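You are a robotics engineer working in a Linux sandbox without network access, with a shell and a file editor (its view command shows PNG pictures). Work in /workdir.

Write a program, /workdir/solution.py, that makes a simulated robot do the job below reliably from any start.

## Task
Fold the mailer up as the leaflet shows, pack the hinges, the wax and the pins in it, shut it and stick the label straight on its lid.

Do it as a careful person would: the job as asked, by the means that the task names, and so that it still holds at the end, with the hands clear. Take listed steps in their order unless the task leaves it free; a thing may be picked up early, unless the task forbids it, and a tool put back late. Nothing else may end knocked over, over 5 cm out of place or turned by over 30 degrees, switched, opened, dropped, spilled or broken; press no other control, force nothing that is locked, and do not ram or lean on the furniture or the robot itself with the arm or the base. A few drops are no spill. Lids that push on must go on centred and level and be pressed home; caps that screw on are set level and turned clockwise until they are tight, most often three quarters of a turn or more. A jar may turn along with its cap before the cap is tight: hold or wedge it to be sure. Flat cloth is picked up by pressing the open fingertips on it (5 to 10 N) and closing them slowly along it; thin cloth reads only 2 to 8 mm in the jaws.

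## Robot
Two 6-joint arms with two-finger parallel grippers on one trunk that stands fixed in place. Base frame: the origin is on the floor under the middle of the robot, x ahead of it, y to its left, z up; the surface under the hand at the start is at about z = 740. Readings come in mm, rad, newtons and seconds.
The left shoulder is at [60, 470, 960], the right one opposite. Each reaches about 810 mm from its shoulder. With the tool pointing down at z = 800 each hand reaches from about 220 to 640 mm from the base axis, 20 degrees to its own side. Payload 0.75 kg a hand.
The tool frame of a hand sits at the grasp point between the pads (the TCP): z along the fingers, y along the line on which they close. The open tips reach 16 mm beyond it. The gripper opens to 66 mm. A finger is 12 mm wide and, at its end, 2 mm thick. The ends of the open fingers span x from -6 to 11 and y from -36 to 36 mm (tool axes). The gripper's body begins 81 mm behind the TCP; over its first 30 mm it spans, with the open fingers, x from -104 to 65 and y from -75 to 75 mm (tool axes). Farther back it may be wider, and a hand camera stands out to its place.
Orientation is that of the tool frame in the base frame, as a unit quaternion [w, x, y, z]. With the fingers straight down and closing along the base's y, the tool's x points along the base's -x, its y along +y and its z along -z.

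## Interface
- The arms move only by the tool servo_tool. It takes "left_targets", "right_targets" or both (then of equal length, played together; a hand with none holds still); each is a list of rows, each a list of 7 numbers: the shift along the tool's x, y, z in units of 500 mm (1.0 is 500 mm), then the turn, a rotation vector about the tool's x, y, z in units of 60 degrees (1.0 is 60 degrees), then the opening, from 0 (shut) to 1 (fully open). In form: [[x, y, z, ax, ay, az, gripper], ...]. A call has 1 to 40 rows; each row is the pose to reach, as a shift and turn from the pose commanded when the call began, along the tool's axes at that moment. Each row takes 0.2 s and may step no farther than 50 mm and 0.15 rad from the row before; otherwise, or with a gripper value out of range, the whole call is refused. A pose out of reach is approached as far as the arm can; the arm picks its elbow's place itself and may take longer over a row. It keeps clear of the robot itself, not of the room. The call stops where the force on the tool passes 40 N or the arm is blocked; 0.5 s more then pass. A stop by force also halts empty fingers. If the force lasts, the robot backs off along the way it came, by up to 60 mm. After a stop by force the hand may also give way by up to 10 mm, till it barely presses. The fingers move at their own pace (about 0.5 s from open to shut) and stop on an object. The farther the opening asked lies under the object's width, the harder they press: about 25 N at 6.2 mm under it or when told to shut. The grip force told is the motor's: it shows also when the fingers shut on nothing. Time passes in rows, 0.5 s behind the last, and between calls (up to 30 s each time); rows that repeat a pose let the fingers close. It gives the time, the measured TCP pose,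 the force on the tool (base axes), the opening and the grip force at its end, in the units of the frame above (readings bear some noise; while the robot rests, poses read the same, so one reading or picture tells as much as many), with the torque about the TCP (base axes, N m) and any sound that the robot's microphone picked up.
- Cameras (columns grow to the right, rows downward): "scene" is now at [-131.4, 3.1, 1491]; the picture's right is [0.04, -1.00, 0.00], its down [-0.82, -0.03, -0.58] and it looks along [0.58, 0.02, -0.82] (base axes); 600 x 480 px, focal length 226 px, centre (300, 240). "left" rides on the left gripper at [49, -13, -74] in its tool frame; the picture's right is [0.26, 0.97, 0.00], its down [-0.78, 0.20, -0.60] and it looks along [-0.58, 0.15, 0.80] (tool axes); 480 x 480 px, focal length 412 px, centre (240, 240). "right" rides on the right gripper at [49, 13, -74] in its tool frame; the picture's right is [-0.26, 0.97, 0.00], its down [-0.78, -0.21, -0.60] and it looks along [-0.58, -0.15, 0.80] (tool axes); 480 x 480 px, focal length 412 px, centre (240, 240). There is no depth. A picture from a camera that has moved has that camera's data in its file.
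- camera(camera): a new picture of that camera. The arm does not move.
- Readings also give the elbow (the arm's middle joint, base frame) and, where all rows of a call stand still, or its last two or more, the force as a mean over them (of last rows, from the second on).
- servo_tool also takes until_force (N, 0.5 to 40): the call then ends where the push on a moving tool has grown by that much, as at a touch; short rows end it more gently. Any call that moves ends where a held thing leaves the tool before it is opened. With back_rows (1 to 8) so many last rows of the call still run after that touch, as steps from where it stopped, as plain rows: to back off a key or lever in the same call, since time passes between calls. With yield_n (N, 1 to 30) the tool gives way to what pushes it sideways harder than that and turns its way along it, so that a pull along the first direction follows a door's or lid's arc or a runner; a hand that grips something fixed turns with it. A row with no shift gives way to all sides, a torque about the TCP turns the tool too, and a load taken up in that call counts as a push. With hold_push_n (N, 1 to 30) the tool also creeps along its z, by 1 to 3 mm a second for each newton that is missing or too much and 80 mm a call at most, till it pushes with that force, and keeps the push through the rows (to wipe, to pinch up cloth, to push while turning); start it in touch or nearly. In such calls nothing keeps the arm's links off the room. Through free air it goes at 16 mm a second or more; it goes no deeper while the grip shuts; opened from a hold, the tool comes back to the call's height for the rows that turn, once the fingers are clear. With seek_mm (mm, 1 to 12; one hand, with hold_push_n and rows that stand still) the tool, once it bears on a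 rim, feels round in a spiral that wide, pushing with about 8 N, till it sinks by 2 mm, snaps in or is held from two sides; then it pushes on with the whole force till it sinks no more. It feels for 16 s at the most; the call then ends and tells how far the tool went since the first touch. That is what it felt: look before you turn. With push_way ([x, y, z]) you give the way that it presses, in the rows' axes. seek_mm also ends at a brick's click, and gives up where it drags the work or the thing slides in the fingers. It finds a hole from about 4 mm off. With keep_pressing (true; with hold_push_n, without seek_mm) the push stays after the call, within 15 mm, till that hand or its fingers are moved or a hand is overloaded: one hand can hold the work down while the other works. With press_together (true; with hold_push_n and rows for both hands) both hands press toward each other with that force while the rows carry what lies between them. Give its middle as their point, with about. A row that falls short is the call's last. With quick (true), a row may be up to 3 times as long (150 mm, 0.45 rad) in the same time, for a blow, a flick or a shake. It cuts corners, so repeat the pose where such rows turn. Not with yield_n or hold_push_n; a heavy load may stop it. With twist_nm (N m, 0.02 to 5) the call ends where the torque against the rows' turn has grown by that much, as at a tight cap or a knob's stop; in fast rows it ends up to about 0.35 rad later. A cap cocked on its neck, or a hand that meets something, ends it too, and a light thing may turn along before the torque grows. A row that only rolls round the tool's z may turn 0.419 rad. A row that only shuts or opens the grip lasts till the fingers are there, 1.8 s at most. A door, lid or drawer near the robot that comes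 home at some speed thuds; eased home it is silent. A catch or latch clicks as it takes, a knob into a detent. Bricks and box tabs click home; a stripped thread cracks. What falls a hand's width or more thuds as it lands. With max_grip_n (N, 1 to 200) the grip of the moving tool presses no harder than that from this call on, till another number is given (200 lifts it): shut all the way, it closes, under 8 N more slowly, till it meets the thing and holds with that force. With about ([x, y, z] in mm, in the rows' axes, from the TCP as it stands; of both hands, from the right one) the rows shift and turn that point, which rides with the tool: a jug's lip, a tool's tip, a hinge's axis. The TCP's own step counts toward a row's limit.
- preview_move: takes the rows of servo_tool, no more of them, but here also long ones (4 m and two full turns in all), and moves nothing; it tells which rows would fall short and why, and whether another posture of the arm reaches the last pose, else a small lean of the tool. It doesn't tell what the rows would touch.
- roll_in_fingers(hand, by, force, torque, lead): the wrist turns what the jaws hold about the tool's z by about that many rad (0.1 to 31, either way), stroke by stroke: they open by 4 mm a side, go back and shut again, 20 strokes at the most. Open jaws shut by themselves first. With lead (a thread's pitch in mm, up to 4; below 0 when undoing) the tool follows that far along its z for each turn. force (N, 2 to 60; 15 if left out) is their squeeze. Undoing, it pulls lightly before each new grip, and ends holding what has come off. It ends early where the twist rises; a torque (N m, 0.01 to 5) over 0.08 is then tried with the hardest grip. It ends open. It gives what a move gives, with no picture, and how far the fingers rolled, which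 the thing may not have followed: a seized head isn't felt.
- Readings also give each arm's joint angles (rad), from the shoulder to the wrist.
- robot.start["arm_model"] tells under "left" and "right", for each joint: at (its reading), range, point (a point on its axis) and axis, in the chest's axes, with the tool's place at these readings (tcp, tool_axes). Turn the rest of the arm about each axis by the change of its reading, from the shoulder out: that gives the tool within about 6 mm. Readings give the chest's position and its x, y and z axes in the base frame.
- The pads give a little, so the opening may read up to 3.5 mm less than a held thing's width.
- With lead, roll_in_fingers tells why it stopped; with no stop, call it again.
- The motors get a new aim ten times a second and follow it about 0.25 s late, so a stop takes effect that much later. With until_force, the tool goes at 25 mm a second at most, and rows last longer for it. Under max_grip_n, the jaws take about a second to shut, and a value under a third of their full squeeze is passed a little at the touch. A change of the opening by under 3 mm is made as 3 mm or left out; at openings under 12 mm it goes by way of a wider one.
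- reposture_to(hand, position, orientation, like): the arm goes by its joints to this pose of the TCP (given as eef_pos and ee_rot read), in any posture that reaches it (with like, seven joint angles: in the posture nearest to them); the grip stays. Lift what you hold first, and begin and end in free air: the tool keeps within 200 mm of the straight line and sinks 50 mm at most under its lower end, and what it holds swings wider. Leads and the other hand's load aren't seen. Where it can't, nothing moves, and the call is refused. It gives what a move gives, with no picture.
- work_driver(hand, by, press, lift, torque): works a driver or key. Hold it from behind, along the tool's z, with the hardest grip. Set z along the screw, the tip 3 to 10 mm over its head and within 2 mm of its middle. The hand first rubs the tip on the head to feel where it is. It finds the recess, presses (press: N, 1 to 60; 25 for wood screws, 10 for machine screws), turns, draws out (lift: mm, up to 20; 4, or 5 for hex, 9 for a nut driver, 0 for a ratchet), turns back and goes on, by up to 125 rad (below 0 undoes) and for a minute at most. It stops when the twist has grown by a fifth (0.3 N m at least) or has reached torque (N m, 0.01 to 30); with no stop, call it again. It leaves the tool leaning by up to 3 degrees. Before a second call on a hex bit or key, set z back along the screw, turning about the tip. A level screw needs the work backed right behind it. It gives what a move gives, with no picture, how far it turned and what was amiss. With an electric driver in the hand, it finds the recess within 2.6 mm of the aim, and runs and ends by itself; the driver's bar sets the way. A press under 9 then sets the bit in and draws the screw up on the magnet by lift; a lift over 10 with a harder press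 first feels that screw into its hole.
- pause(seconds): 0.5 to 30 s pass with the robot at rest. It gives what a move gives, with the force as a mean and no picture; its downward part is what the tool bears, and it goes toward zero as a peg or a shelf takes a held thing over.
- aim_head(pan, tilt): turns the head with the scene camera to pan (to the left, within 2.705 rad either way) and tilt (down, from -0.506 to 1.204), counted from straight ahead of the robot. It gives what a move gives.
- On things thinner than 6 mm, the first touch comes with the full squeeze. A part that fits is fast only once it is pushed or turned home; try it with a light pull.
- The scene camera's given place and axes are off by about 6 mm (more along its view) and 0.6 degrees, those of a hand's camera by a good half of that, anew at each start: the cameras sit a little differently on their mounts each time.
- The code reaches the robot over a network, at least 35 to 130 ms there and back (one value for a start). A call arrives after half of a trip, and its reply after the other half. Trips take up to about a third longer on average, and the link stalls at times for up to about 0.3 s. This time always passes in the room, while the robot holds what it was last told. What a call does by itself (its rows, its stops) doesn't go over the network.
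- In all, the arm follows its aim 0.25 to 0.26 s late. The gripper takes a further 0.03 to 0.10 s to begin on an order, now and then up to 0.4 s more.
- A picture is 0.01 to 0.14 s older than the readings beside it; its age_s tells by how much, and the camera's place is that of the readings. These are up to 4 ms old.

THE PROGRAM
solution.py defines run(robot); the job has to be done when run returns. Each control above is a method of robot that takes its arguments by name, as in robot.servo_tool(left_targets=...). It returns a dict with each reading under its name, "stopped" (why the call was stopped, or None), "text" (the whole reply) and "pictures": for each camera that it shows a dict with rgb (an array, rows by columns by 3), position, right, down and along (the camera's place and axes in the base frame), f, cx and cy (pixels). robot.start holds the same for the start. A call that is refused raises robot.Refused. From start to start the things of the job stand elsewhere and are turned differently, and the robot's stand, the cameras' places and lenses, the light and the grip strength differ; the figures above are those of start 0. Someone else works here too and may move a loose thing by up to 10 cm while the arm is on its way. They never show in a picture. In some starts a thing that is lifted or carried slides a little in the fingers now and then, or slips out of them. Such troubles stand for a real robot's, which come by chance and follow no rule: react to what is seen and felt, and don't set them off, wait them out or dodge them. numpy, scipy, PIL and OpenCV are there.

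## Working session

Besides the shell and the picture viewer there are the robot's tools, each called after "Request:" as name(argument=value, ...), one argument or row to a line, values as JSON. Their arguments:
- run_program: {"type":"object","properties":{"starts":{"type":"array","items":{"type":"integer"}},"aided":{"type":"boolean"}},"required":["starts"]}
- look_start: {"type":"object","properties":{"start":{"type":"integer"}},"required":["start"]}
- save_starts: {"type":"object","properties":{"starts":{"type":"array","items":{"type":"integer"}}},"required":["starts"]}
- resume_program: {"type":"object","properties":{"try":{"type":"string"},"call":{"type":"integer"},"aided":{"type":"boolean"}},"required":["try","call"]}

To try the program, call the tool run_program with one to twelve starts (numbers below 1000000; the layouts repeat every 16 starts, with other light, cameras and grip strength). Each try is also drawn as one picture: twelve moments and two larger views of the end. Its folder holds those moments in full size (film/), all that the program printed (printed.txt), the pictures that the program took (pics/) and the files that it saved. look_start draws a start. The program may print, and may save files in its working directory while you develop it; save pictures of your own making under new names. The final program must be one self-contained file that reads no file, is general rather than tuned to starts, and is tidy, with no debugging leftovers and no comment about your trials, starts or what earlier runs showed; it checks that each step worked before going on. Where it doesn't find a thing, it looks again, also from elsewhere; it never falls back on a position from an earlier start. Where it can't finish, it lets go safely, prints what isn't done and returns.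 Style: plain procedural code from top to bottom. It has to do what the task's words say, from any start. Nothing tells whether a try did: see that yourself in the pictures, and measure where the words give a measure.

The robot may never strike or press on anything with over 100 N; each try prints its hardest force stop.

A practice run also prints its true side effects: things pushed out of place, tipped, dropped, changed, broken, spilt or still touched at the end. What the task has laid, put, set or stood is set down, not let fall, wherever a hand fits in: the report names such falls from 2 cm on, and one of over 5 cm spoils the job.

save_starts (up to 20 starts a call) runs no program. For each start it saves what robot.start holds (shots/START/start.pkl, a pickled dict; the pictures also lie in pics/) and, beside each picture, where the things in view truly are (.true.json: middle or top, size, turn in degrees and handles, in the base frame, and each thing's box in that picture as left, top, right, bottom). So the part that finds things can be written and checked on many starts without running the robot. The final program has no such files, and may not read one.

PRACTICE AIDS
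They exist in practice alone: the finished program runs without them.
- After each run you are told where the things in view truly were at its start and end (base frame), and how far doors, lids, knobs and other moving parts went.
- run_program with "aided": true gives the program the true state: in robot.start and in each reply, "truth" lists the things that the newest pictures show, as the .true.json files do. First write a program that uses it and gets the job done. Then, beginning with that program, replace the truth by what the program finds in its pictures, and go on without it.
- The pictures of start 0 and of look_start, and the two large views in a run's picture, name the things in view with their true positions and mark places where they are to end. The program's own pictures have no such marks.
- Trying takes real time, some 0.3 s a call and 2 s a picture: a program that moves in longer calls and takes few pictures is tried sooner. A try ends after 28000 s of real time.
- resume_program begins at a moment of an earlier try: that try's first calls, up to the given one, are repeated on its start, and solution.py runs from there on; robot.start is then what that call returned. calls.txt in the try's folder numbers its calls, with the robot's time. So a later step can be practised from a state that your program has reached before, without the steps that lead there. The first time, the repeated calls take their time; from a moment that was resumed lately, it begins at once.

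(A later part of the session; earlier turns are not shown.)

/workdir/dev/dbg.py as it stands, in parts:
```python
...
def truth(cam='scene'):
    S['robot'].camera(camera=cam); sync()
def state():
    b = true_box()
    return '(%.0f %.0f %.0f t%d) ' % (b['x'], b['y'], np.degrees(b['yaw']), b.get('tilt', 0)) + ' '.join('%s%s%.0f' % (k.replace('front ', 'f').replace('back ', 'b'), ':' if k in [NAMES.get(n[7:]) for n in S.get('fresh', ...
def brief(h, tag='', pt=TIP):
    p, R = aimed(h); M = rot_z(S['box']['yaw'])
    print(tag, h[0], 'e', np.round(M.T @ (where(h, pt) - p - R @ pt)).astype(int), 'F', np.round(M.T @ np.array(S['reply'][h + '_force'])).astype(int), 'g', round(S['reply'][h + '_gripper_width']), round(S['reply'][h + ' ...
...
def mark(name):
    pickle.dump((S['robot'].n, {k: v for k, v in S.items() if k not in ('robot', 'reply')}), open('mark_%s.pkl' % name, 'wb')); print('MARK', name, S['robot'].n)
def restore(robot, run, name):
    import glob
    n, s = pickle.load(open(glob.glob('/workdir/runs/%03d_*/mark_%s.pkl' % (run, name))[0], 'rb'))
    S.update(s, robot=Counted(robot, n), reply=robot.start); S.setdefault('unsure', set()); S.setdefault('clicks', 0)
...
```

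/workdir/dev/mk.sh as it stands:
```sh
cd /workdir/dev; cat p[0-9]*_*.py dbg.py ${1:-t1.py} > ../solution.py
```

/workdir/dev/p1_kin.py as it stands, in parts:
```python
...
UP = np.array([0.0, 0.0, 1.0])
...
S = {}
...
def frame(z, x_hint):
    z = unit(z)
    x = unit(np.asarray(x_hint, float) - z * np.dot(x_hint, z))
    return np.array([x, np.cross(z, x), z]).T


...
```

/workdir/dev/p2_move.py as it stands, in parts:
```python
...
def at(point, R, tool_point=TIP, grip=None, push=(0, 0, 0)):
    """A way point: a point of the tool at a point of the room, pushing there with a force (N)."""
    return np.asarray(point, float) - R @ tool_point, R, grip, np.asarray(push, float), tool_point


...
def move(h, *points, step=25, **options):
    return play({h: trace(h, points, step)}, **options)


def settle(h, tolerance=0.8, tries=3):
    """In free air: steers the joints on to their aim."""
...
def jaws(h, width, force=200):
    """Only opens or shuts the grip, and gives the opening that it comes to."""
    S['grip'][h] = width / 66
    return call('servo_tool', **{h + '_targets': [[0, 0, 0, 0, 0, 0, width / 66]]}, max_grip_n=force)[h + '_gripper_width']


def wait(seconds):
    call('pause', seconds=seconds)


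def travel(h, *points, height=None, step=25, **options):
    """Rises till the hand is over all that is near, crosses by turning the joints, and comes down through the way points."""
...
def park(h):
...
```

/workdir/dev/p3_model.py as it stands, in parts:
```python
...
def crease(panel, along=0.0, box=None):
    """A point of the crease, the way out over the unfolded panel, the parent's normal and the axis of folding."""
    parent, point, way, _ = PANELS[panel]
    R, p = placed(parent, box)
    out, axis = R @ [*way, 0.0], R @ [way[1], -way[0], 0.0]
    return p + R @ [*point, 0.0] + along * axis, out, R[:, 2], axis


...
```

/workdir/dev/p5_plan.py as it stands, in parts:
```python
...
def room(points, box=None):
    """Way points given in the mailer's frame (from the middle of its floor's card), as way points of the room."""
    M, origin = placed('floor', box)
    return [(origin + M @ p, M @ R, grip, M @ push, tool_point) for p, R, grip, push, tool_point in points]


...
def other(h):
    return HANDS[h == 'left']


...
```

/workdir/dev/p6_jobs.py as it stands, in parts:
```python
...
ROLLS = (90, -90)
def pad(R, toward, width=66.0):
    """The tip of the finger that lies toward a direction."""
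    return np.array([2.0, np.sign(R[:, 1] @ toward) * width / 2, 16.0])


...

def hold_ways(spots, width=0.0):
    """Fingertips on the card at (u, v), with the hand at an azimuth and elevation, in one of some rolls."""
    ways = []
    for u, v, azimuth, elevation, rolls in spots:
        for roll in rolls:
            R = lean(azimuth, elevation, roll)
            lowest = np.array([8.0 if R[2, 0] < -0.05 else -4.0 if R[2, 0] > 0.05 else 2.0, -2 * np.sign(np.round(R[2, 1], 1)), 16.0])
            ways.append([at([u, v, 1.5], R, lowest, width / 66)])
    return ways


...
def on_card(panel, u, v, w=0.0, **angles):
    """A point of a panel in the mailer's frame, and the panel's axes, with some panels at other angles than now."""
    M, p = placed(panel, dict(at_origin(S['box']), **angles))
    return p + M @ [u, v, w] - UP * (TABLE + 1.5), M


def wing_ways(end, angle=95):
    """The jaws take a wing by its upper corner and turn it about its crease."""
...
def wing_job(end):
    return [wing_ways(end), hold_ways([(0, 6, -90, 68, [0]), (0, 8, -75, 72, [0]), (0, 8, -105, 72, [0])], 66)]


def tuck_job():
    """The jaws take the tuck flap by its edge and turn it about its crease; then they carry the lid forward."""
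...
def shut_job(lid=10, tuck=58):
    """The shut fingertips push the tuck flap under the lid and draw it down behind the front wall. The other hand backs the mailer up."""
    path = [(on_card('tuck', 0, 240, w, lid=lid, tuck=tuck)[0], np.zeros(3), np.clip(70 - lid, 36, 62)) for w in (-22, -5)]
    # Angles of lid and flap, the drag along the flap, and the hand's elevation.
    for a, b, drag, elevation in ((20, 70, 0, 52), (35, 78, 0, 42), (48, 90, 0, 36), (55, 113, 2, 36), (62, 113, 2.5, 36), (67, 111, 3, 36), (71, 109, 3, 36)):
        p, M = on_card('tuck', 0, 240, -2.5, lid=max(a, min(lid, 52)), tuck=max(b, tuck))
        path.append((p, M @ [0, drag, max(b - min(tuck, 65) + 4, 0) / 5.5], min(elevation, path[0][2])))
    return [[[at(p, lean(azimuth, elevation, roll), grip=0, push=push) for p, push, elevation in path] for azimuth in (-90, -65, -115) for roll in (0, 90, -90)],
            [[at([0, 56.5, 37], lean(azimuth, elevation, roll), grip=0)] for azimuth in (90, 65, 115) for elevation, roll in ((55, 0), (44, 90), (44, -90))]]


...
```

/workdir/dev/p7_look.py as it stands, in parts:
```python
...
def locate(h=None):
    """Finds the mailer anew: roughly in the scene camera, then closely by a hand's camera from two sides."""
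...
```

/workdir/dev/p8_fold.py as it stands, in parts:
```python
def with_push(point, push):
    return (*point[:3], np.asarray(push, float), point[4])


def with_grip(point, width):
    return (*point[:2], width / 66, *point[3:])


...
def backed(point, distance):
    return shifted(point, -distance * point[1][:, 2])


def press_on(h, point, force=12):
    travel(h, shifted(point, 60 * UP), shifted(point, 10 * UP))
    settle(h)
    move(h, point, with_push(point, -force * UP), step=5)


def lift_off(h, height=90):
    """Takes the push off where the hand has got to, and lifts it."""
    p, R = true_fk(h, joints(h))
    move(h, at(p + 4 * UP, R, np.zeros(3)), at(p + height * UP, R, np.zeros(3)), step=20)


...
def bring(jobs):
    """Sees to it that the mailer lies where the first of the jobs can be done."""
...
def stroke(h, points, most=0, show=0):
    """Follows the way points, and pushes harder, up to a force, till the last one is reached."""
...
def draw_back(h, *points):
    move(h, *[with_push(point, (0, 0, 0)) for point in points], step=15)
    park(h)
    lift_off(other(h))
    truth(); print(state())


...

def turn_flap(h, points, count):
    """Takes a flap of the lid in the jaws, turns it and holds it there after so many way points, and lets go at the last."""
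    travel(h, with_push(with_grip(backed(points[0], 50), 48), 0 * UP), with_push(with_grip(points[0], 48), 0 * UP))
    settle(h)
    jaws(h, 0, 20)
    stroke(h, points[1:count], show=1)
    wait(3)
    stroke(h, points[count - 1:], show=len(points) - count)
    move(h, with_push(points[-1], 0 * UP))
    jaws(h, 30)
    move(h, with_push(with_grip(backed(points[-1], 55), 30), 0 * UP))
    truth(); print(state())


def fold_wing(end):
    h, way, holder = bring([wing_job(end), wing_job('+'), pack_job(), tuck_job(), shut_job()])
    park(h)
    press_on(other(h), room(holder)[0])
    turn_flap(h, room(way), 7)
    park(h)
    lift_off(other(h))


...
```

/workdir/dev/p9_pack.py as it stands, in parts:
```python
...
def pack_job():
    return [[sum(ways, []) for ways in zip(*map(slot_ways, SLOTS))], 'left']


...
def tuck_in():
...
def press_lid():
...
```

View /workdir/runs/073_start7/film.png

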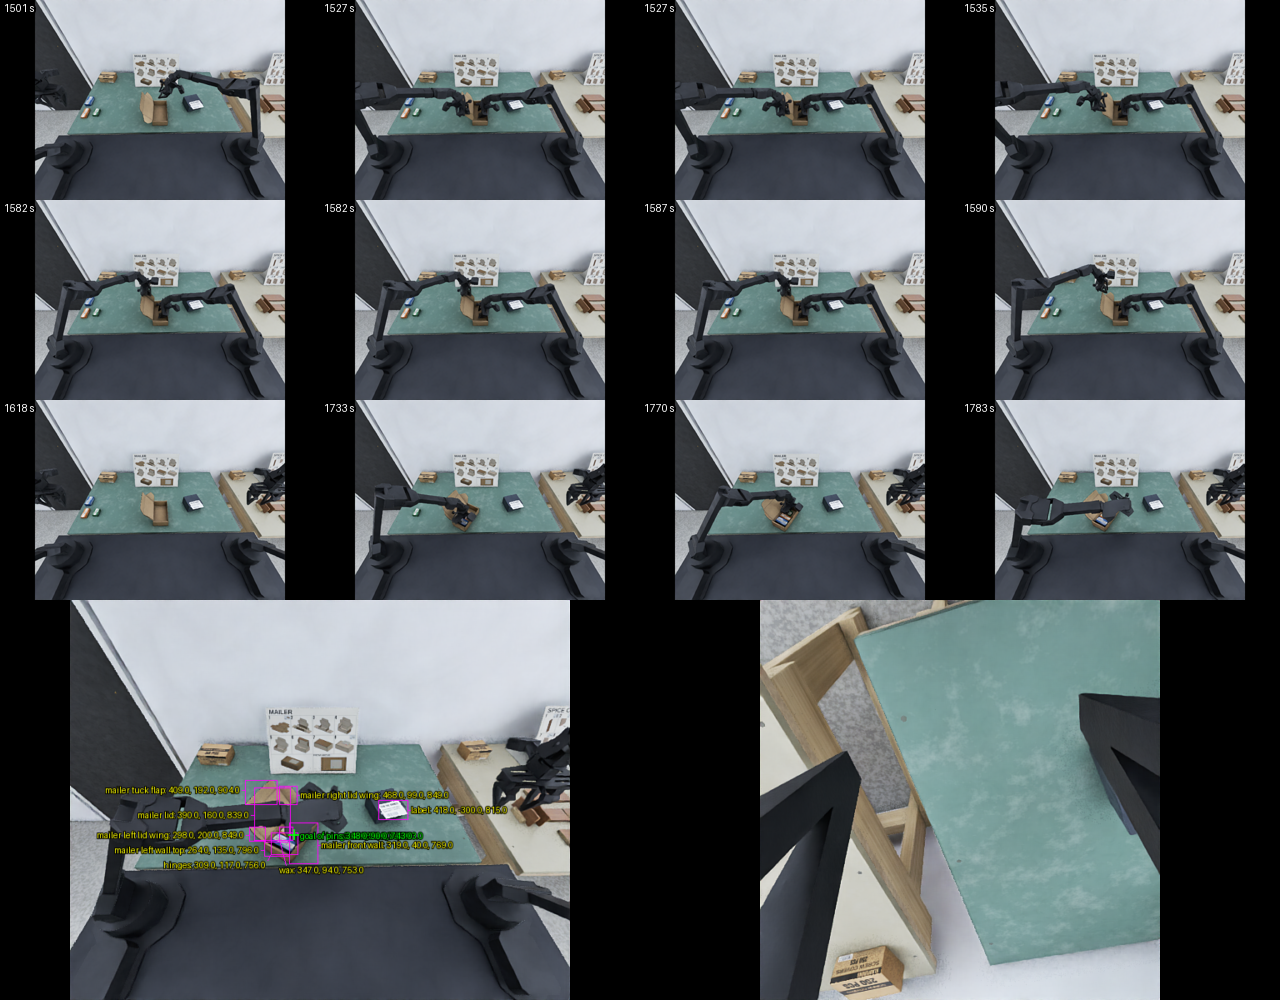

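```bash
cd /workdir; python - <<'E'
import re
s=open('dev/p6_jobs.py').read()
s=s.replace('''def hold_ways(spots, width=0.0):''','''def hold_ways(spots, width=0.0, height=1.5):''')
s=s.replace("ways.append([at([u, v, 1.5], R, lowest, width / 66)])","ways.append([at([u, v, height], R, lowest, width / 66)])")
s=s.replace("hold_ways([(0, 6, -90, 68, [0]), (0, 8, -75, 72, [0]), (0, 8, -105, 72, [0])], 66)]","hold_ways([(0, -12, -90, 60, [0]), (0, -10, -75, 64, [0]), (0, -10, -105, 64, [0])], 66, 27)]")
open('dev/p6_jobs.py','w').write(s)
s=open('dev/p8_fold.py').read()
s=s.replace("wing_job('+'), pack_job(), tuck_job()","wing_job('+'), tuck_job()")
open('dev/p8_fold.py','w').write(s)
E
cat > dev/t1.py <<'E'
def run(robot):
    restore(robot, 72, 'wings'); S['only'] = ['lid', 'tuck', 'wing-', 'wing+']
    for end in '-+':
        fold_wing(end); locate()
    mark('wings2')
    if min(S['box']['wing-'], S['box']['wing+']) < 85:
        for end in '-+':
            fold_wing(end); locate()
        mark('wings3')
E
sh dev/mk.sh
```

```text
(no output)
```

Request:
resume_program(
  try="072_start7",
  call=709,
  aided=true,
)

```text
start 7: the program ran to its end; ended at 2018 s after 123 calls; force stops 0; side effects: none; picture: runs/074_start7/film.png
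truly, at the start (base frame, mm): mailer middle [365.0, 29.0, 741.0], turned -107.0 degrees; hinges middle [320.0, 397.0, 753.0], turned -41.0 degrees; mailer inside top [369.0, 28.0, 743.0], turned -107.0 degrees; wax middle [482.0, 465.0, 750.0], turned -83.0 degrees; pins middle [619.0, 186.0, 752.0], turned 80.0 degrees; label middle [417.0, -301.0, 815.0], turned -75.0 degrees; mailer left inner wall middle [420.0, 207.0, 741.0], turned to 0.0 degrees (shut 90.0, open 0.0); mailer left wall top middle [411.0, 179.0, 741.0], turned to 0.0 degrees (shut 90.0, open 0.0); mailer left front ear middle [324.0, 166.0, 741.0], turned to -0.0 degrees (shut 90.0, open 0.0); mailer left outer wall middle [402.0, 149.0, 741.0], turned to -0.0 degrees (shut 90.0, open 0.0); mailer right front ear middle [253.0, -61.0, 741.0], turned to -0.0 degrees (shut 90.0, open 0.0); mailer right outer wall middle [327.0, -92.0, 741.0], turned to -0.0 degrees (shut 90.0, open 0.0); mailer front wall middle [287.0, 53.0, 741.0], turned to 0.0 degrees (shut 90.0, open 0.0); mailer right wall top middle [318.0, -121.0, 741.0], turned to 0.0 degrees (shut 90.0, open 0.0); mailer left back ear middle [477.0, 118.0, 741.0], turned to 0.0 degrees (shut 90.0, open 0.0); mailer right inner wall middle [309.0, -150.0, 741.0], turned to 0.0 degrees (shut 90.0, open 0.0)
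truly, at the end (base frame, mm): mailer middle [344.0, 87.0, 741.0], turned 1.0 degrees; hinges middle [300.0, 91.0, 756.0], turned -90.0 degrees; mailer inside top [344.0, 91.0, 743.0], turned 1.0 degrees; wax middle [341.0, 96.0, 753.0], turned -90.0 degrees; pins middle [390.0, 93.0, 755.0], turned 92.0 degrees; label middle [418.0, -300.0, 815.0], turned -75.0 degrees; mailer left wall top middle [249.0, 86.0, 796.0], turned to 90.7 degrees (shut 90.0, open 0.0); mailer left lid wing middle [245.0, 158.0, 850.0], turned to 54.4 degrees (shut 90.0, open 0.0); mailer left front ear middle [249.0, 56.0, 768.0], turned to 89.5 degrees (shut 90.0, open 0.0); mailer left outer wall middle [246.0, 86.0, 769.0], turned to 89.5 degrees (shut 90.0, open 0.0); mailer left inner wall middle [253.0, 86.0, 769.0], turned to 88.6 degrees (shut 90.0, open 0.0); mailer front wall middle [345.0, 33.0, 769.0], turned to 90.1 degrees (shut 90.0, open 0.0); mailer lid middle [343.0, 172.0, 840.0], turned to -34.0 degrees (shut 90.0, open 0.0); mailer tuck flap middle [343.0, 207.0, 906.0], turned to 20.1 degrees (shut 90.0, open 0.0); mailer back wall middle [343.0, 141.0, 769.0], turned to 89.2 degrees (shut 90.0, open 0.0); mailer right wall top middle [439.0, 88.0, 797.0], turned to 89.7 degrees (shut 90.0, open 0.0)
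truly, parts that move: mailer left inner wall turns from 90 (shut) to 0 (open) degrees: 0 at the start, 0 to 88.6 on the way, 88.6 at the end; mailer left wall top turns from 90 (shut) to 0 (open) degrees: 0 at the start, 0 to 90.8 on the way, 90.7 at the end; mailer left front ear turns from 90 (shut) to 0 (open) degrees: -0 at the start, -0 to 89.5 on the way, 89.5 at the end; mailer left outer wall turns from 90 (shut) to 0 (open) degrees: -0 at the start, -0 to 89.5 on the way, 89.5 at the end; mailer right front ear turns from 90 (shut) to 0 (open) degrees: -0 at the start, -0 to 89.5 on the way, 89.5 at the end; mailer right outer wall turns from 90 (shut) to 0 (open) degrees: -0 at the start, -0 to 89.5 on the way, 89.5 at the end; mailer front wall turns from 90 (shut) to 0 (open) degrees: 0 at the start, 0 to 90.2 on the way, 90.1 at the end; mailer right wall top turns from 90 (shut) to 0 (open) degrees: 0 at the start, 0 to 89.7 on the way, 89.7 at the end
0 l e [-1 -2  1] F [-2  1  1] g 2 19 (348 89 -1 t0) lid:-34 tuck:20 wing-:93
end 0.0 N l e [-1 -2  1] F [-2  1  1] g 2 19 (348 89 -1 t0) lid:-34 tuck:20 wing-:93
end 0.0 N l e [-1 -2  1] F [-2  1  1] g 2 19 (348 89 -1 t0) lid:-34 tuck:20 wing-:94
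(348 89 -1 t0) lid?-35 tuck:20 wing-:53
seen [1.4 1.9 0.4] 159 0.84 0.74
seen [1.5 2.2 0.3] 196 0.89 0.65
0 l e [-1 -3  2] F [ 7 -5 -2] g 2 20 (347 88 -1 t0) lid:-33 tuck:20 wing-?53 wing+:96
end 0.0 N l e [-1 -3  2] F [ 7 -5 -2] g 2 20 (347 88 -1 t0) lid:-33 tuck:20 wing-?53 wing+:96
end 0.0 N l e [-2 -2  2] F [ 6 -4 -4] g 2 20 (347 89 0 t0) lid:-33 tuck:20 wing-?53 wing+:96
(347 89 0 t0) lid?-34 tuck:20 wing-?53 wing+:54
seen [0.4 1.3 0.1] 155 0.75 0.76
seen [ 0.9  1.5 -0.1] 166 0.97 0.85
MARK wings2 770
0 l e [-1 -3  0] F [-2  2 -2] g 2 20 (346 88 0 t0) lid:-34 tuck?20 wing-:93 wing+?54
end 0.0 N l e [-1 -3  0] F [-2  2 -2] g 2 20 (346 88 0 t0) lid:-34 tuck?20 wing-:93 wing+?54
end 0.0 N l e [-1 -3  0] F [-3  1 -2] g 2 20 (346 88 0 t0) lid:-34 tuck?20 wing-:94 wing+?54
(346 88 0 t0) lid?-34 tuck?20 wing-:54 wing+?54
seen [ 0.2  1.9 -0. ] 167 0.8 0.71
seen [ 1.1  2.2 -0.1] 168 0.98 0.91
0 l e [-2 -3  1] F [ 8 -6 -2] g 2 20 (344 87 0 t0) lid:-32 tuck:20 wing-?54 wing+:96
end 0.0 N l e [-2 -3  1] F [ 8 -6 -2] g 2 20 (344 87 0 t0) lid:-32 tuck:20 wing-?54 wing+:96
end 0.0 N l e [-2 -2  1] F [ 5 -3 -5] g 2 20 (344 88 1 t0) lid:-32 tuck:20 wing-?54 wing+:96
(344 88 1 t0) lid?-33 tuck:20 wing-?54 wing+:56
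seen [ 0.5  2.3 -0.1] 147 0.89 0.59
seen [ 0.8  2.1 -0.2] 175 0.98 0.67
MARK wings3 832
```

```bash
cd /workdir; for r in 067 068; do echo == $r; cut -c1-150 runs/${r}_start7/printed.txt | grep -v '^seen' | head -70; done; head -5 runs/069_start7/calls.txt; ls runs/069_start7 runs/068_start7
```

```text
== 067
route 10 [380. -15.   0.]
slid 10/10 r e [ 0 -1  0] F [-2  1  0] g 36 0 (382 -18 -1 t0) lid?-36 tuck?20
MARK wings 619
0 l e [1 1 0] F [ 0  0 -5] g 50 0 (382 -18 -1 t0) lid?-36 tuck?20
1 l e [ 4  1 -3] F [-4  4  1] g 50 0 (382 -18 -1 t0) lid?-36 tuck?20
2 l e [-1  1 -3] F [-7  4  0] g 50 0 (382 -18 -1 t0) lid?-36 tuck?20
3 l e [10  5  0] F [-5  4  0] g 50 0 (382 -19 -1 t0) lid:-14 tuck:21
4 l e [13  5  0] F [-5  4  1] g 44 0 (382 -19 -1 t0) lid:-15 tuck:21
5 l e [12  5  0] F [-5  4  0] g 38 0 (382 -19 -1 t0) lid:-16 tuck:21
6 l e [ 4  3 -1] F [-5  5  0] g 28 0 (382 -19 -1 t0) lid:-17 tuck:21
end 1.0 N l e [ 4  3 -1] F [-5  5  0] g 28 0 (382 -19 -1 t0) lid:-17 tuck:21
waited l e [ 5  2 -1] F [-3  3  2] g 28 0 (382 -19 -1 t0) lid:-17 tuck:21
(381 -20 -1 t0) lid:-25 tuck:21
0 l e [ 1  5 -1] F [-6  4 -1] g 50 0 (381 -20 -1 t0) lid?-25 tuck?21
1 l e [ 2  4 -2] F [-6  4  1] g 50 0 (381 -20 -1 t0) lid?-25 tuck?21
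2 l e [-1  5 -5] F [ 9 -4 -2] g 50 0 (381 -20 -1 t0) lid?-25 tuck?21
3 l e [10 15 -3] F [14 -4 -1] g 50 0 (379 -19 0 t0) lid?-25 tuck?21
4 l e [17 19 -2] F [16 -2 -1] g 44 0 (375 -15 4 t0) lid?-25 tuck?21
5 l e [23 23  0] F [16 -2  0] g 38 0 (372 -13 6 t0) lid?-25 tuck?21
6 l e [ 0  3 -3] F [ 7 -4 -2] g 28 0 (371 -13 7 t0) lid:4 tuck:21
end 1.0 N l e [ 0  3 -3] F [ 7 -4 -2] g 28 0 (371 -13 7 t0) lid:4 tuck:21
waited l e [-1  3 -3] F [ 5 -1 -2] g 28 0 (371 -13 7 t0) lid:4 tuck:21
(376 -19 2 t0) lid:-7 tuck:21
MARK tuck 689
0 l e [ 0  3 -6] F [ 1 -2  8] g 0 26 (375 -19 2 t0) lid?-7 tuck:42
1 l e [ 0  2 -5] F [-5  4  7] g 0 26 (375 -19 2 t0) lid:-10 tuck:52
2 l e [ 0  3 -8] F [-4  3  6] g 0 25 (375 -19 2 t0) lid:-9 tuck:72
3 l e [ 0  4 -9] F [-6  4  3] g 0 25 (375 -19 2 t0) lid:-9 tuck:89
4 l e [ 0  4 -9] F [-4  2  4] g 0 26 (375 -19 2 t0) lid:-7 tuck:107
5 l e [1 2 5] F [ 0 -1 18] g 0 25 (375 -19 2 t0) lid:-6 tuck:111
end 8.0 N l e [1 5 3] F [-2  2 27] g 0 25 (375 -19 2 t0) lid:-10 tuck:119
(373 -4 3 t6) lid:-11 tuck?70
Traceback (most recent call last):
  File "solution.py", line 1272, in run
    fold_tuck(); locate()
                 ~~~~~~^^
  File "solution.py", line 938, in locate
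    raise Failed('the mailer cannot be seen well enough')
<run_path>.Failed: the mailer cannot be seen well enough
== 068
0 l e [-1 -4  3] F [ 6 -7  2] g 2 19 (381 -21 0 t0) lid:-36 tuck:20 wing+:102
1 l e [-2 -3  2] F [ 6 -7  1] g 2 20 (381 -21 0 t0) lid:-37 tuck:20 wing+:123
end 0.0 N l e [-2 -3  2] F [ 6 -7  1] g 2 20 (381 -21 0 t0) lid:-37 tuck:20 wing+:123
ready l e [ 0  0 -1] F [-7  3  1] g 54 0 (381 -20 0 t0) lid?-37 tuck?20 wing+:70
0 l e [ 0  4 -3] F [ 8 -4 -3] g 50 0 (381 -20 0 t0) lid?-37 tuck?20 wing+:82
1 l e [ 2  6 -4] F [ 9 -5 -3] g 44 0 (381 -20 0 t0) lid:-38 tuck:20 wing+:111
2 l e [ 5  6 -3] F [ 9 -4 -2] g 38 0 (381 -20 0 t0) lid:-39 tuck:20 wing+:126
3 l e [ 3  4 -2] F [ 7 -4 -1] g 32 1 (381 -20 0 t0) lid:-40 tuck:20 wing+:143
4 l e [ 1  1 -1] F [ 7 -4  0] g 26 1 (381 -20 0 t0) lid:-42 tuck:20 wing+:150
end 0.0 N l e [ 1  1 -1] F [ 7 -4  0] g 26 1 (381 -20 0 t0) lid:-42 tuck:20 wing+:150
waited l e [ 0  1 -1] F [ 5 -4  0] g 26 0 (381 -20 0 t0) lid:-42 tuck:20 wing+:150
(380 -23 0 t0) lid:-38 tuck?20 wing+:71
MARK wing+ 664
route 6 [380.  15. -45.]
slid 6/6 r e [0 0 1] F [-2 -3  0] g 36 0 (378 12 -45 t0) lid?-38 tuck?20 wing+?71
0 l e [ 1 -4  4] F [-8 -1  8] g 2 20 (376 10 -46 t0) lid:-35 tuck:20 wing-:102 wing+?71
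1 l e [0 0 3] F [-9  1  6] g 2 20 (376 10 -46 t0) lid:-38 tuck:14 wing-:123 wing+?71
end 0.0 N l e [0 0 3] F [-9  1  6] g 2 20 (376 10 -46 t0) lid:-38 tuck:14 wing-:123 wing+?71
ready l e [0 1 0] F [0 0 0] g 54 0 (376 10 -46 t0) lid:-38 tuck:19 wing-:71 wing+?71
0 l e [-1 -1  0] F [-6 -2  0] g 50 1 (376 10 -46 t0) lid:-38 tuck:19 wing-:81 wing+?71
1 l e [-1 -1 -1] F [-8 -2  0] g 44 0 (376 10 -46 t0) lid:-36 tuck:19 wing-:110 wing+?71
2 l e [-2  0 -1] F [-7 -2  0] g 38 0 (376 10 -46 t0) lid:-36 tuck:19 wing-:128 wing+?71
3 l e [-3 -1 -2] F [-9 -3  1] g 32 0 (376 10 -46 t0) lid:-39 tuck:19 wing-:141 wing+?71
4 l e [-2 -2 -1] F [-8 -3  2] g 26 0 (376 10 -46 t0) lid:-40 tuck:19 wing-:150 wing+?71
end 0.0 N l e [-2 -2 -1] F [-8 -3  2] g 26 0 (376 10 -46 t0) lid:-40 tuck:19 wing-:150 wing+?71
waited l e [-1 -1  0] F [-6 -2  1] g 26 0 (376 10 -46 t0) lid:-40 tuck:19 wing-:150 wing+?71
(370 5 -46 t0) lid:-38 tuck?19 wing-:71 wing+:71
MARK wing- 727
0 l e [-4 -5 -5] F [3 3 6] g 0 25 (367 3 -46 t0) lid:-43 tuck:29 wing-?71 wing+?71
1 l e [-4  2 -5] F [7 6 2] g 0 26 (367 3 -46 t0) lid:-41 tuck:34 wing-?71 wing+?71
2 l e [-4  6 -2] F [4 6 5] g 0 26 (367 3 -46 t0) lid:-41 tuck:47 wing-?71 wing+?71
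3 l e [-4  5  0] F [5 3 4] g 0 25 (367 3 -46 t0) lid:-42 tuck:67 wing-?71 wing+?71
4 l e [-4  1 -8] F [4 2 6] g 0 26 (367 3 -46 t0) lid:-45 tuck:99 wing-?71 wing+?71
5 l e [ -5   1 -11] F [4 2 4] g 0 25 (367 2 -46 t0) lid:-46 tuck:123 wing-?71 wing+:71
end 4.0 N l e [ -5   1 -11] F [4 2 4] g 0 25 (367 2 -46 t0) lid:-46 tuck:123 wing-?71 wing+:71
(364 0 -46 t0) lid:-38 tuck:71 wing-:71 wing+:71
MARK pack 763
1 8.4 s servo_tool
2 13.8 s servo_tool
3 13.9 s camera
4 23.4 s servo_tool
5 24.2 s servo_tool
runs/068_start7:
calls.txt
film
film.png
mark_pack.pkl
mark_wing+.pkl
mark_wing-.pkl
pics
printed.txt
solution.py

runs/069_start7:
calls.txt
film
film.png
mark_pack.pkl
mark_shut.pkl
mark_tuck.pkl
pics
printed.txt
solution.py
```

```bash
cd /workdir; grep -n "def wing_ways" -A45 runs/068_start7/solution.py; grep -n "def fold_wing" -A34 runs/068_start7/solution.py; cat dev/clr.py dev/c5.py dev/off.py
```

```text
817:def wing_ways(end):
818-    """The jaws take a wing by its upper corner and turn it about its crease. Then they pinch it on toward the lid."""
819-    sign, wing, box, ways = 1 if end == '+' else -1, 'wing' + end, at_origin(S['box']), []
820-    leaning = dict(box, lid=-38)
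821-    M = placed('lid', leaning)[0]
822-    # The front fingertip out from the crease, up the blank and inside the lid; the opening.
823-    pinch = [(40, 234, 34, 54), (36, 178, 34, 54), (14, 178, 34, 50), (-2, 178, 35, 44), (-14, 178, 33, 38), (-26, 178, 29, 32), (-37, 178, 24.5, 26)]
824-    for first_pitch in (0, 20):
825-        for finger in (1, -1):
826-            way = []
827-            for t in np.linspace(0, 1, 7):
828-                bent = dict(box, lid=box['lid'] + t * (-38 - box['lid']), **{wing: box[wing] + t * (122 - box[wing])})
829-                W, pitch = placed(wing, bent)[0], np.radians(first_pitch + t * (24 - first_pitch))
830-                z = -W @ [sign * np.sin(pitch), np.cos(pitch), 0]
831-                way.append(at(spot(wing, sign * 120, 178, box=bent) - UP * (TABLE + 1.5), frame(z, np.cross(finger * W[:, 2], z)), grip=0))
832-            R = frame(-M[:, 1], np.cross(finger * M[:, 2], -M[:, 1]))
833-            ways.append(way + [at(spot('lid', sign * (87 + out), v, n, leaning) - UP * (TABLE + 1.5), R, pad(R, M[:, 2], width), width / 66) for out, v, n, width in pinch])
834-    return ways
835-
836-
837-def front_holds():
838-    return hold_ways([(0, 6, azimuth, 66, [0]) for azimuth in (-90, -70, -110)] + [(0, 6, -90, 60, [180])], 66)
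839-
840-
841-def wing_job(end):
842-    return [wing_ways(end), front_holds()]
843-
844-
845-def tuck_ways():
846-    """The finger's sloping face presses on the tuck flap's edge, toward the lid's crease, so that the flap buckles forward."""
847-    lid, now = S['box']['lid'], S['box']['tuck']
848-    edges = [np.array([0, 54, 55]) + np.r_[0, polar(104.5, 90 + lid) + polar(50, 90 + lid + angle)] for angle in np.linspace(now, 112, 6)]
849-    path = [(edges[0] + 25 * UP, 0)] + [(edge, 4 * unit([0, 54, 55] - edge)) for edge in edges]
850-    poses = [lean(azimuth, 32, roll) for azimuth in (90, 60, 120) for roll in ROLLS]
851-    return [[at(p, R, pad(R, -UP, 22) - [0, 0, 22], 0, push * np.ones(3)) for p, push in path] for R in poses]
852-
853-
854-def tuck_job():
855-    return [tuck_ways(), front_holds()]
856-
857-
858-def turning_holds(sense):
859-    """One fingertip pins the card; the other stands on the table behind an edge and pushes it round."""
860-    box, ways = S['box'], []
861-    holds = [((125, -39), (190, -59))] + [((-128, -18), (-152, -79))] * (abs(box['front']) < 45)
862-    holds += [((-125, 39), (-190, 59)), ((68, 168), (92, 230)), ((-57, 181), (-119, 206))] * (box['back'] < 20)
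1155:def fold_wing(end):
1156-    h, way, holder = bring([wing_job(end), tuck_job()])
1157-    points = room(way)
1158-    park(h)
1159-    press_on(other(h), room(holder)[0])
1160-    travel(h, with_grip(backed(points[0], 55), 48), with_grip(points[0], 48))
1161-    settle(h)
1162-    jaws(h, 0, 20)
1163-    stroke(h, points[1:7], show=2)
1164-    wait(4)
1165-    move(h, points[5], points[4], step=12)
1166-    jaws(h, 24)
1167-    move(h, with_grip(backed(points[4], 55), 24), with_grip(points[7], 24), points[7], points[8], step=15)
1168-    settle(h)
1169-    truth(); brief(h, 'ready', points[8][4])
1170-    stroke(h, points[9:], show=5)
1171-    wait(6)
1172-    truth(); brief(h, 'waited', points[-1][4])
1173-    draw_back(h, *points[12:6:-1])
1174-
1175-
1176-def fold_tuck():
1177-    h, points, _ = take_up([tuck_job()])
1178-    stroke(h, points[1:], 8, show=6)
1179-    wait(4)
1180-    draw_back(h, points[3], shifted(points[3], 30 * UP))
1181-ITEMS = {'hinges': (88, 44, 26), 'wax': (85, 36, 20), 'pins': (60, 40, 24)}
1182-
1183-
1184-def grasps(name, place):
1185-    """Ways to take a small box by its long sides, each with a price for being awkward."""
1186-    x, y, yaw = place
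1187-    ways = []
1188-    for half in (0, 180):
1189-        for pitch in (0, -15, 15, -30, 30):
exec(open('/workdir/dev/off.py').read())
from scipy.spatial import ConvexHull
from functools import lru_cache
def blk(xs, ys, zs): return [(x, y, z) for x in xs for y in ys for z in zs]
@lru_cache(None)
def pieces(w):
    P = {}
    for s in (1, -1):
        P['f%+d' % s] = blk((-3, 8), (s * w, s * (w + 2)), (16,)) + blk((-21, 24), (s * (w + 4), s * (w + 22)), (-38,)) + blk((-25, 29), (s * (w + 6), s * (w + 26)), (-54,)) + blk((-18, 22), (s * (w + 6), s * (w + 26)), (-76,))
    P.update(rail=blk((-18, 27), (-76, 76), (-101, -76)), cam=blk((25, 62), (-22, 22), (-95, -73)), d405=blk((-108, -40), (-28, 28), (-138, -98)), motor=blk((-38, 20), (-30, 30), (-230, -100)))
    return {k: (np.array(v, float), np.unique(np.round(ConvexHull(v).equations, 6), axis=0)) for k, v in P.items()}
def fill(shape, step=4):
    sh = np.array(shape, np.float32); g = np.stack(np.meshgrid(*[np.arange(a, b, step) for a, b in zip(sh.min(0), sh.max(0))]), -1).reshape(-1, 2)
    g = g[[cv2.pointPolygonTest(sh, tuple(map(float, p)), False) > 0 for p in g]]
    e = np.vstack([a + (b - a) * np.linspace(0, 1, int(np.linalg.norm(b - a) / 3) + 2)[:, None] for a, b in zip(sh, np.roll(sh, -1, 0))])
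    return np.c_[np.vstack([g, e]), np.zeros(len(g) + len(e))]
FILL = {k: fill(s, 6) for k, s in SHAPES.items()}
def mk(**a):
    b = dict({k: 0.0 for k in PANELS}, x=0., y=0., yaw=0.)
    for k, v in a.items():
        k = {'bear': 'back ear', 'fear': 'front ear'}.get(k.rstrip('pm_'), k) if k[:4] in ('bear', 'fear') and len(k) == 4 else k
        for name in PANELS:
            key = name.replace('back ', 'b').replace('front ', 'f').replace('+', 'P').replace('-', 'M')
            if k in (name, key, key.rstrip('PM'), name.rstrip('+-')): b[name] = float(v)
    return b
def cloud(box):
    pts, own = [], []
    for k in FILL:
        R, p = placed(k, box); pts.append(FILL[k] @ R.T + p - UP * (TABLE + 1.5)); own += [k] * len(FILL[k])
    return np.vstack(pts), np.array(own)
def hand_points(pt):
    out = []
    for k, (V, _) in pieces(round((pt[2] or 0) * 33)).items():
        I, J = np.triu_indices(len(V), 1); out.append((V[I, None] + (V[J] - V[I])[:, None] * np.linspace(0, 1, 5)[:, None]).reshape(-1, 3))
    return np.vstack(out) @ pt[1].T + pt[0]
def gaps(pt, cl, skip=(), near=22):
    """Sorted (gap, piece, panel); panels in skip are not counted near the tool point."""
    P, own = cl; X = (P - pt[0]) @ pt[1]
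    keep = ~(np.isin(own, skip) & (np.linalg.norm(X - pt[4], axis=1) < near)); X, own = X[keep], own[keep]
    out = []
    for k, (V, E) in pieces(round((pt[2] or 0) * 33)).items():
        d = (X @ E[:, :3].T + E[:, 3]).max(1) - 1.5
        for _ in range(2):
            i = d.argmin(); out.append((round(float(d[i])), k, str(own[i]))); d = np.where(own == own[i], 1e3, d)
        if k[0] != 'f': out.append((round(float((V @ pt[1].T + pt[0])[:, 2].min() + 1.5)), k, 'table'))
    return sorted(out)
def hands_gap(a, b):
    X = hand_points(a); return gaps(b, (X, np.array(['hand'] * len(X))))
def show(tag, g, under=10): print(tag, [x for x in g if x[0] < under])
exec(open('/workdir/dev/clr.py').read())
n, s = pickle.load(open('/workdir/runs/066_start7/mark_rolled.pkl', 'rb')); S.update(s)
places = GRID.reshape(-1, 3); free = crowding(places) < 1
def tell(name, ok):
    print(name, ok.sum(), [(int(y), int((ok & (abs(np.degrees(places[:, 2]) - y) < 1)).sum())) for y in np.unique(np.round(np.degrees(places[ok, 2])))][::2], ok.any() and (np.unique(places[ok, 0])[[0, -1]], np.unique(places[ok, 1])[[0, -1]]))
allok = free.copy()
for name, job in (('w-', wing_job('-')), ('w+', wing_job('+')), ('tuck', tuck_job())):
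    ok = (job_strain(job, places) < 0.8) & free; allok &= ok; tell(name, ok)
tell('all', allok)
S['box'].update({'wing-': 71, 'wing+': 71, 'tuck': 71, 'lid': -38})
P, T = shut_jobs(); allok = free.copy()
for name, job in (('P', P), ('T', T), ('press', [lid_press_ways()])):
    ok = (job_strain(job, places) < 0.8) & free; allok &= ok; tell(name, ok)
tell('all', allok)
base = dict(front=89, back=89, lid=-38, tuck=71, wing=100, fear=90, bear=90, outer=90, top=90, inner=90)
cls = [cloud(mk(**dict(base, lid=l))) for l in np.r_[-38, -38, np.linspace(-38, 58, 9)]]
print([min([x for x in gaps(p, cl) if x[2] != 'wing+'][0] for p, cl in zip(w, cls)) for w in P[1]])
cl = cloud(mk(**dict(base, lid=55))); cl2 = cloud(mk(**dict(base, lid=71, tuck=109)))
print([gaps(w[0], cl, ['lid', 'back'], 8)[0] for w in T[1]])
print([[x for x in gaps(w[-1], cl2) if x[2] != 'tuck'][0] for w in T[0]])
print([min(hands_gap(p, w[0])[0][0] for q in T[0] for p in (q[2], q[-1])) for w in T[1]])
import pickle, sys, time, json, glob
exec(open('/workdir/solution.py').read())
from PIL import Image
class Fake:
    Refused = Exception
    def __init__(s, n): s.start = pickle.load(open(f'/workdir/shots/{n}/start.pkl', 'rb')); s.pics = s.start['pictures']
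    def camera(s, camera): return dict(s.start, pictures=s.pics)
def true_things(n): return {t['name']: t for c in ('left', 'right', 'scene') for t in json.load(open(f'/workdir/shots/{n}/pics/000_{c}.true.json'))['things']}
def fake_heights(n):
    begin(Fake(n)); T = S['T'] = true_things(n); m = T['mailer']
    S['box'] = dict({k: 0.0 for k in PANELS}, x=m['centre'][0], y=m['centre'][1], yaw=np.radians(m['yaw']))
    view = look('scene'); map_things(view); H = np.zeros(MAP_X.shape, np.float32)
    def put(c, size, yaw, h):
        P = np.array([(a * size[0] / 2, b * size[1] / 2, 0) for a, b in ((1, 1), (1, -1), (-1, -1), (-1, 1))]) @ rot_z(np.radians(yaw)).T + [c[0], c[1], 0]
        cv2.fillPoly(H, [np.round(cells(P)).astype(np.int32)], h)
    table, card = table_and_card(view)
    for k in ('hinges', 'wax', 'pins'): put(T[k]['centre'], T[k]['size'], T[k]['yaw'], T[k]['size'][2])
    L = T['label']; d = rot_z(np.radians(L['yaw']))[:, 1]
    put(L['centre'] + 48 * d, (120, 118), L['yaw'], 76); put(L['centre'], (90, 70), L['yaw'], 76)
    white = cv2.morphologyEx(((from_above(view, view['light']) > 140) & ~table & ~card & (MAP_X > 560) & (H == 0)).astype(np.uint8), cv2.MORPH_OPEN, np.ones((3, 3)))
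    k, lab, st, _ = cv2.connectedComponentsWithStats(white)
    for i in range(1, k):
        if st[i, 4] > 600:
            hull = cv2.convexHull(np.argwhere(lab == i)[:, ::-1].astype(np.int32)); cv2.fillPoly(H, [hull], 300)
            x0 = MAP_X[lab == i].min()
            if x0 < 800: H[(MAP_X > x0 + 10) & (MAP_Y > -50) & (MAP_Y < 300)] = 300
    S['heights'] = cv2.dilate(H, disk(2))
    return view
def draw(im, box, col):
    for k, sh in SHAPES.items():
        R, p = placed(k, box); cv2.polylines(im, [np.round(cells(np.c_[sh, np.zeros(len(sh))] @ R.T + p)).astype(np.int32)], True, col, 1)
def montage(tiles, cols=4, name='m.png'):
    while len(tiles) % cols: tiles.append(0 * tiles[0])
    Image.fromarray(np.vstack([np.hstack(tiles[i:i + cols]) for i in range(0, len(tiles), cols)])).save('/workdir/' + name)
```

```bash
cd /workdir; cat > dev/t1.py <<'E'
def run(robot):
    restore(robot, 72, 'wings'); S['only'] = ['lid', 'tuck', 'wing-', 'wing+']
    for end in '-+':
        sign, wing = 1 if end == '+' else -1, 'wing' + end
        h, way, holder = bring([wing_job(end)])
        finger = np.sign(way[0][1][:, 1] @ on_card(wing, 0, 0)[1][:, 2])
        def pt(angle, width=0, lid=-38):
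            p, M = on_card(wing, sign * 120, 178, lid=lid, **{wing: angle})
            pitch = np.radians(24 * min(angle / 90, 1))
            z = -M @ [sign * np.sin(pitch), np.cos(pitch), 0]
            R = frame(z, np.cross(finger * M[:, 2], z))
            return room([at(p, R, pad(R, -M[:, 2], max(width - 3, 0)), width / 66)])[0]
        def go(tag, angles, width, dwell=0, step=6):
            move(h, *[pt(a, width) for a in angles], step=step)
            if dwell: wait(dwell)
            truth(); brief(h, tag)
        park(h)
        press_on(other(h), room(holder)[0])
        first = pt(0, 0, S['box']['lid'])
        travel(h, with_grip(backed(first, 50), 48), with_grip(first, 48))
        settle(h)
        jaws(h, 0, 20)
        go('fold', (20, 40, 60, 80, 100, 112, 124), 0, 3)
        if end == '-':
            go('back', (110, 100, 91), 0, 3)
            go('open', (91, 91, 91, 91), 20, 2)
            go('off', (85, 75, 65, 60), 26, 1, 3)
        else:
            go('open', (110, 100, 91), 12)
            go('off', (75, 60), 26, 1, 12)
        go('push', (75, 85, 94), 22, 3, 3)
        go('off', (85, 75, 65, 60), 26, 1, 3)
        if end == '+':
            go('shut', (75, 85), 10, 0, 3)
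            go('fold', (100, 115, 128, 135), 0, 8)
            go('back', (110, 100, 91), 0, 3)
            go('open', (91, 91, 91, 91), 20, 2)
            go('off', (85, 75, 65, 60), 26, 1, 3)
        move(h, backed(pt(65, 30), 55))
        park(h); lift_off(other(h)); truth(); print(state())
        locate()
    mark('wings2')
E
sh dev/mk.sh
```

```text
(no output)
```

Request:
resume_program(
  try="072_start7",
  call=709,
  aided=true,
)

```text
start 7: the program ran to its end; ended at 1949 s after 90 calls; force stops 0; side effects: none; picture: runs/075_start7/film.png
truly, at the start (base frame, mm): mailer middle [365.0, 29.0, 741.0], turned -107.0 degrees; hinges middle [320.0, 397.0, 753.0], turned -41.0 degrees; mailer inside top [369.0, 28.0, 743.0], turned -107.0 degrees; wax middle [482.0, 465.0, 750.0], turned -83.0 degrees; pins middle [619.0, 186.0, 752.0], turned 80.0 degrees; label middle [417.0, -301.0, 815.0], turned -75.0 degrees; mailer left inner wall middle [420.0, 207.0, 741.0], turned to 0.0 degrees (shut 90.0, open 0.0); mailer left wall top middle [411.0, 179.0, 741.0], turned to 0.0 degrees (shut 90.0, open 0.0); mailer left front ear middle [324.0, 166.0, 741.0], turned to -0.0 degrees (shut 90.0, open 0.0); mailer left outer wall middle [402.0, 149.0, 741.0], turned to -0.0 degrees (shut 90.0, open 0.0); mailer right front ear middle [253.0, -61.0, 741.0], turned to -0.0 degrees (shut 90.0, open 0.0); mailer right outer wall middle [327.0, -92.0, 741.0], turned to -0.0 degrees (shut 90.0, open 0.0); mailer front wall middle [287.0, 53.0, 741.0], turned to 0.0 degrees (shut 90.0, open 0.0); mailer right wall top middle [318.0, -121.0, 741.0], turned to 0.0 degrees (shut 90.0, open 0.0); mailer left back ear middle [477.0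, 118.0, 741.0], turned to 0.0 degrees (shut 90.0, open 0.0); mailer right inner wall middle [309.0, -150.0, 741.0], turned to 0.0 degrees (shut 90.0, open 0.0)
truly, at the end (base frame, mm): mailer middle [345.0, 90.0, 741.0], turned 1.0 degrees; hinges middle [301.0, 91.0, 756.0], turned -90.0 degrees; mailer inside top [345.0, 94.0, 743.0], turned 1.0 degrees; wax middle [342.0, 98.0, 753.0], turned -89.0 degrees; pins middle [391.0, 96.0, 755.0], turned 92.0 degrees; label middle [418.0, -300.0, 815.0], turned -75.0 degrees; mailer left wall top middle [250.0, 88.0, 796.0], turned to 90.7 degrees (shut 90.0, open 0.0); mailer left lid wing middle [250.0, 157.0, 851.0], turned to 69.7 degrees (shut 90.0, open 0.0); mailer left front ear middle [250.0, 58.0, 768.0], turned to 89.5 degrees (shut 90.0, open 0.0); mailer left inner wall middle [254.0, 88.0, 769.0], turned to 88.6 degrees (shut 90.0, open 0.0); mailer left outer wall middle [247.0, 88.0, 769.0], turned to 89.5 degrees (shut 90.0, open 0.0); mailer front wall middle [346.0, 36.0, 769.0], turned to 90.1 degrees (shut 90.0, open 0.0); mailer lid middle [344.0, 173.0, 839.0], turned to -35.7 degrees (shut 90.0, open 0.0); mailer back wall middle [344.0, 143.0, 769.0], turned to 90.5 degrees (shut 90.0, open 0.0); mailer tuck flap middle [343.0, 215.0, 903.0], turned to 6.4 degrees (shut 90.0, open 0.0); mailer right wall top middle [440.0, 91.0, 797.0], turned to 89.7 degrees (shut 90.0, open 0.0)
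truly, parts that move: mailer left inner wall turns from 90 (shut) to 0 (open) degrees: 0 at the start, 0 to 88.6 on the way, 88.6 at the end; mailer left wall top turns from 90 (shut) to 0 (open) degrees: 0 at the start, 0 to 90.7 on the way, 90.7 at the end; mailer left front ear turns from 90 (shut) to 0 (open) degrees: -0 at the start, -0 to 89.5 on the way, 89.5 at the end; mailer left outer wall turns from 90 (shut) to 0 (open) degrees: -0 at the start, -0 to 89.5 on the way, 89.5 at the end; mailer right front ear turns from 90 (shut) to 0 (open) degrees: -0 at the start, -0 to 89.5 on the way, 89.5 at the end; mailer right outer wall turns from 90 (shut) to 0 (open) degrees: -0 at the start, -0 to 89.5 on the way, 89.5 at the end; mailer front wall turns from 90 (shut) to 0 (open) degrees: 0 at the start, 0 to 90.1 on the way, 90.1 at the end; mailer right wall top turns from 90 (shut) to 0 (open) degrees: 0 at the start, 0 to 89.7 on the way, 89.7 at the end
fold l e [-2 -2  1] F [-6  3  5] g 2 19 (347 89 -1 t0) lid:-36 tuck:9 wing-:123
back l e [-1  1  1] F [ 4 -5 -4] g 2 18 (347 89 -1 t0) lid:-36 tuck:17 wing-:90
open l e [-3 -1  0] F [-4  2 -1] g 20 0 (347 89 -1 t0) lid:-35 tuck:17 wing-:88
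off l e [-1  0  2] F [ 3 -3 -1] g 26 0 (347 89 -1 t0) lid?-35 tuck:17 wing-:70
push l e [-3 -2 -2] F [-3  1  0] g 22 1 (347 89 -1 t0) lid:-34 tuck:17 wing-:91
off l e [0 0 1] F [ 3 -4 -2] g 26 0 (347 89 -1 t0) lid?-34 tuck:17 wing-:70
(347 89 -1 t0) lid:-34 tuck?17 wing-:70
seen [0.7 1.3 0.5] 159 0.79 0.82
seen [1.  1.3 0.6] 169 0.88 0.76
fold l e [-3  0  0] F [ 7 -4 -4] g 2 20 (346 90 0 t0) lid:-34 tuck:17 wing-?70 wing+:125
open l e [-1  0  0] F [-5  3 -1] g 12 0 (346 90 0 t0) lid:-37 tuck:17 wing-?70 wing+:89
off l e [-1 -1  0] F [-5  3  0] g 26 0 (346 90 0 t0) lid?-37 tuck?17 wing-?70 wing+:70
push l e [-1  1  0] F [ 7 -4 -2] g 22 0 (346 90 0 t0) lid:-36 tuck:17 wing-?70 wing+:92
off l e [-2  1 -1] F [-5  1  0] g 26 0 (346 90 0 t0) lid?-36 tuck?17 wing-?70 wing+:70
shut l e [-1  2 -2] F [ 5 -3 -1] g 10 1 (346 90 0 t0) lid:-35 tuck?17 wing-?70 wing+:82
fold l e [-1  5 -1] F [ 5 -3  0] g 2 20 (346 90 1 t0) lid:-38 wing-?70 wing+:134
back l e [-3  2 -1] F [-7  5  1] g 2 21 (345 90 1 t0) lid:-37 wing-?70 wing+:91
open l e [-2  2 -1] F [ 5 -3 -3] g 20 0 (345 90 1 t0) lid:-36 tuck:6 wing-?70 wing+:89
off l e [-2 -1  0] F [-6  3  0] g 26 0 (345 90 1 t0) lid?-36 tuck?6 wing-?70 wing+:80
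(345 90 1 t0) lid:-36 tuck?6 wing-:70 wing+:79
seen [0.7 1.7 0.4] 150 0.79 0.98
seen [1.4 1.8 0.1] 170 0.98 0.98
MARK wings2 799
```

```bash
cd /workdir; python - <<'E'
import re
s=open('dev/p6_jobs.py').read()
a=s.index('def wing_ways'); b=s.index('def wing_job')
s=s[:a]+'''def wing_ways(end):
    """The jaws take a wing by its upper corner and turn it about its crease. Then they go round wing and lid and squeeze the fold shut."""
    sign, wing, box, ways = 1 if end == '+' else -1, 'wing' + end, S['box'], []
    # The front fingertip out from the crease, up the blank and off the lid; the opening.
    squeeze = [(40, 234, 34, 54), (36, 178, 34, 54), (14, 178, 34, 50), (-2, 178, 35, 44), (-14, 178, 33, 38), (-26, 178, 29, 32), (-37, 178, 24.5, 26)]
    for first_pitch in (0, 25):
        for finger in (1, -1):
            ways.append([])
            for t in np.linspace(0, 1, 7):
                p, M = on_card(wing, sign * 120, 178, lid=box['lid'] + t * (-38 - box['lid']), **{wing: box[wing] + t * (120 - box[wing])})
                pitch = np.radians(first_pitch + t * (24 - first_pitch))
                z = -M @ [sign * np.sin(pitch), np.cos(pitch), 0]
                ways[-1].append(at(p, frame(z, np.cross(finger * M[:, 2], z)), grip=0))
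            for out, v, w, width in squeeze:
                p, M = on_card('lid', sign * (87 + out), v, w, lid=-38)
                R = frame(-M[:, 1], np.cross(finger * M[:, 2], -M[:, 1]))
                ways[-1].append(at(p, R, pad(R, M[:, 2], width), width / 66))
    return ways


'''+s[b:]
s=s.replace("for azimuth in (90, 65, 115) for elevation, roll in ((55, 0), (44, 90), (44, -90))]]","for azimuth, elevation, roll in [(90, 55, 0)] + [(a, 44, r) for a in (90, 65, 115) for r in ROLLS]]]")
open('dev/p6_jobs.py','w').write(s)
s=open('dev/p8_fold.py').read()
a=s.index('def turn_flap')
s=s[:a]+'''def turn_flap(h, points):
    """Takes a flap of the lid in the jaws, turns it through the way points and holds it there for a while."""
    travel(h, with_push(with_grip(backed(points[0], 50), 48), 0 * UP), with_push(with_grip(points[0], 48), 0 * UP))
    settle(h)
    jaws(h, 0, 20)
    stroke(h, points[1:])
    wait(3)


def fold_wing(end):
    h, way, holder = bring([wing_job(end), wing_job('+'), tuck_job(), shut_job()])
    points = room(way)
    park(h)
    press_on(other(h), room(holder)[0])
    turn_flap(h, points[:7])
    move(h, points[5], points[4], step=12)
    jaws(h, 24)
    move(h, with_grip(backed(points[4], 55), 24), with_grip(points[7], 24), points[7], points[8], step=15)
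    settle(h)
    truth(); brief(h, 'ready', points[8][4])
    stroke(h, points[9:])
    wait(5)
    move(h, *points[12:8:-1], step=4)
    truth(); brief(h, 'eased', points[9][4])
    move(h, points[10], points[9], step=3)
    truth(); brief(h, 'nudged', points[9][4])
    draw_back(h, points[8], points[7])


def fold_tuck():
    h, way = bring([tuck_job(), shut_job()])
    points = room(way)
    park(other(h))
    turn_flap(h, points[:7])
    stroke(h, points[7:], show=5)
    move(h, with_push(points[-1], 0 * UP))
    jaws(h, 30)
    move(h, with_push(with_grip(backed(points[-1], 55), 30), 0 * UP))
    truth(); print(state())
'''
open('dev/p8_fold.py','w').write(s)
E
cat > dev/t1.py <<'E'
def run(robot):
    restore(robot, 72, 'wings'); S['only'] = ['lid', 'tuck', 'wing-', 'wing+']
    for end in '-+':
        fold_wing(end); locate()
    mark('wings2')
    if min(S['box']['wing-'], S['box']['wing+']) < 85: return
    fold_tuck(); locate()
    mark('tuck')
    tuck_in()
    mark('press')
    press_lid()
    mark('label')
E
sh dev/mk.sh
```

```text
(no output)
```

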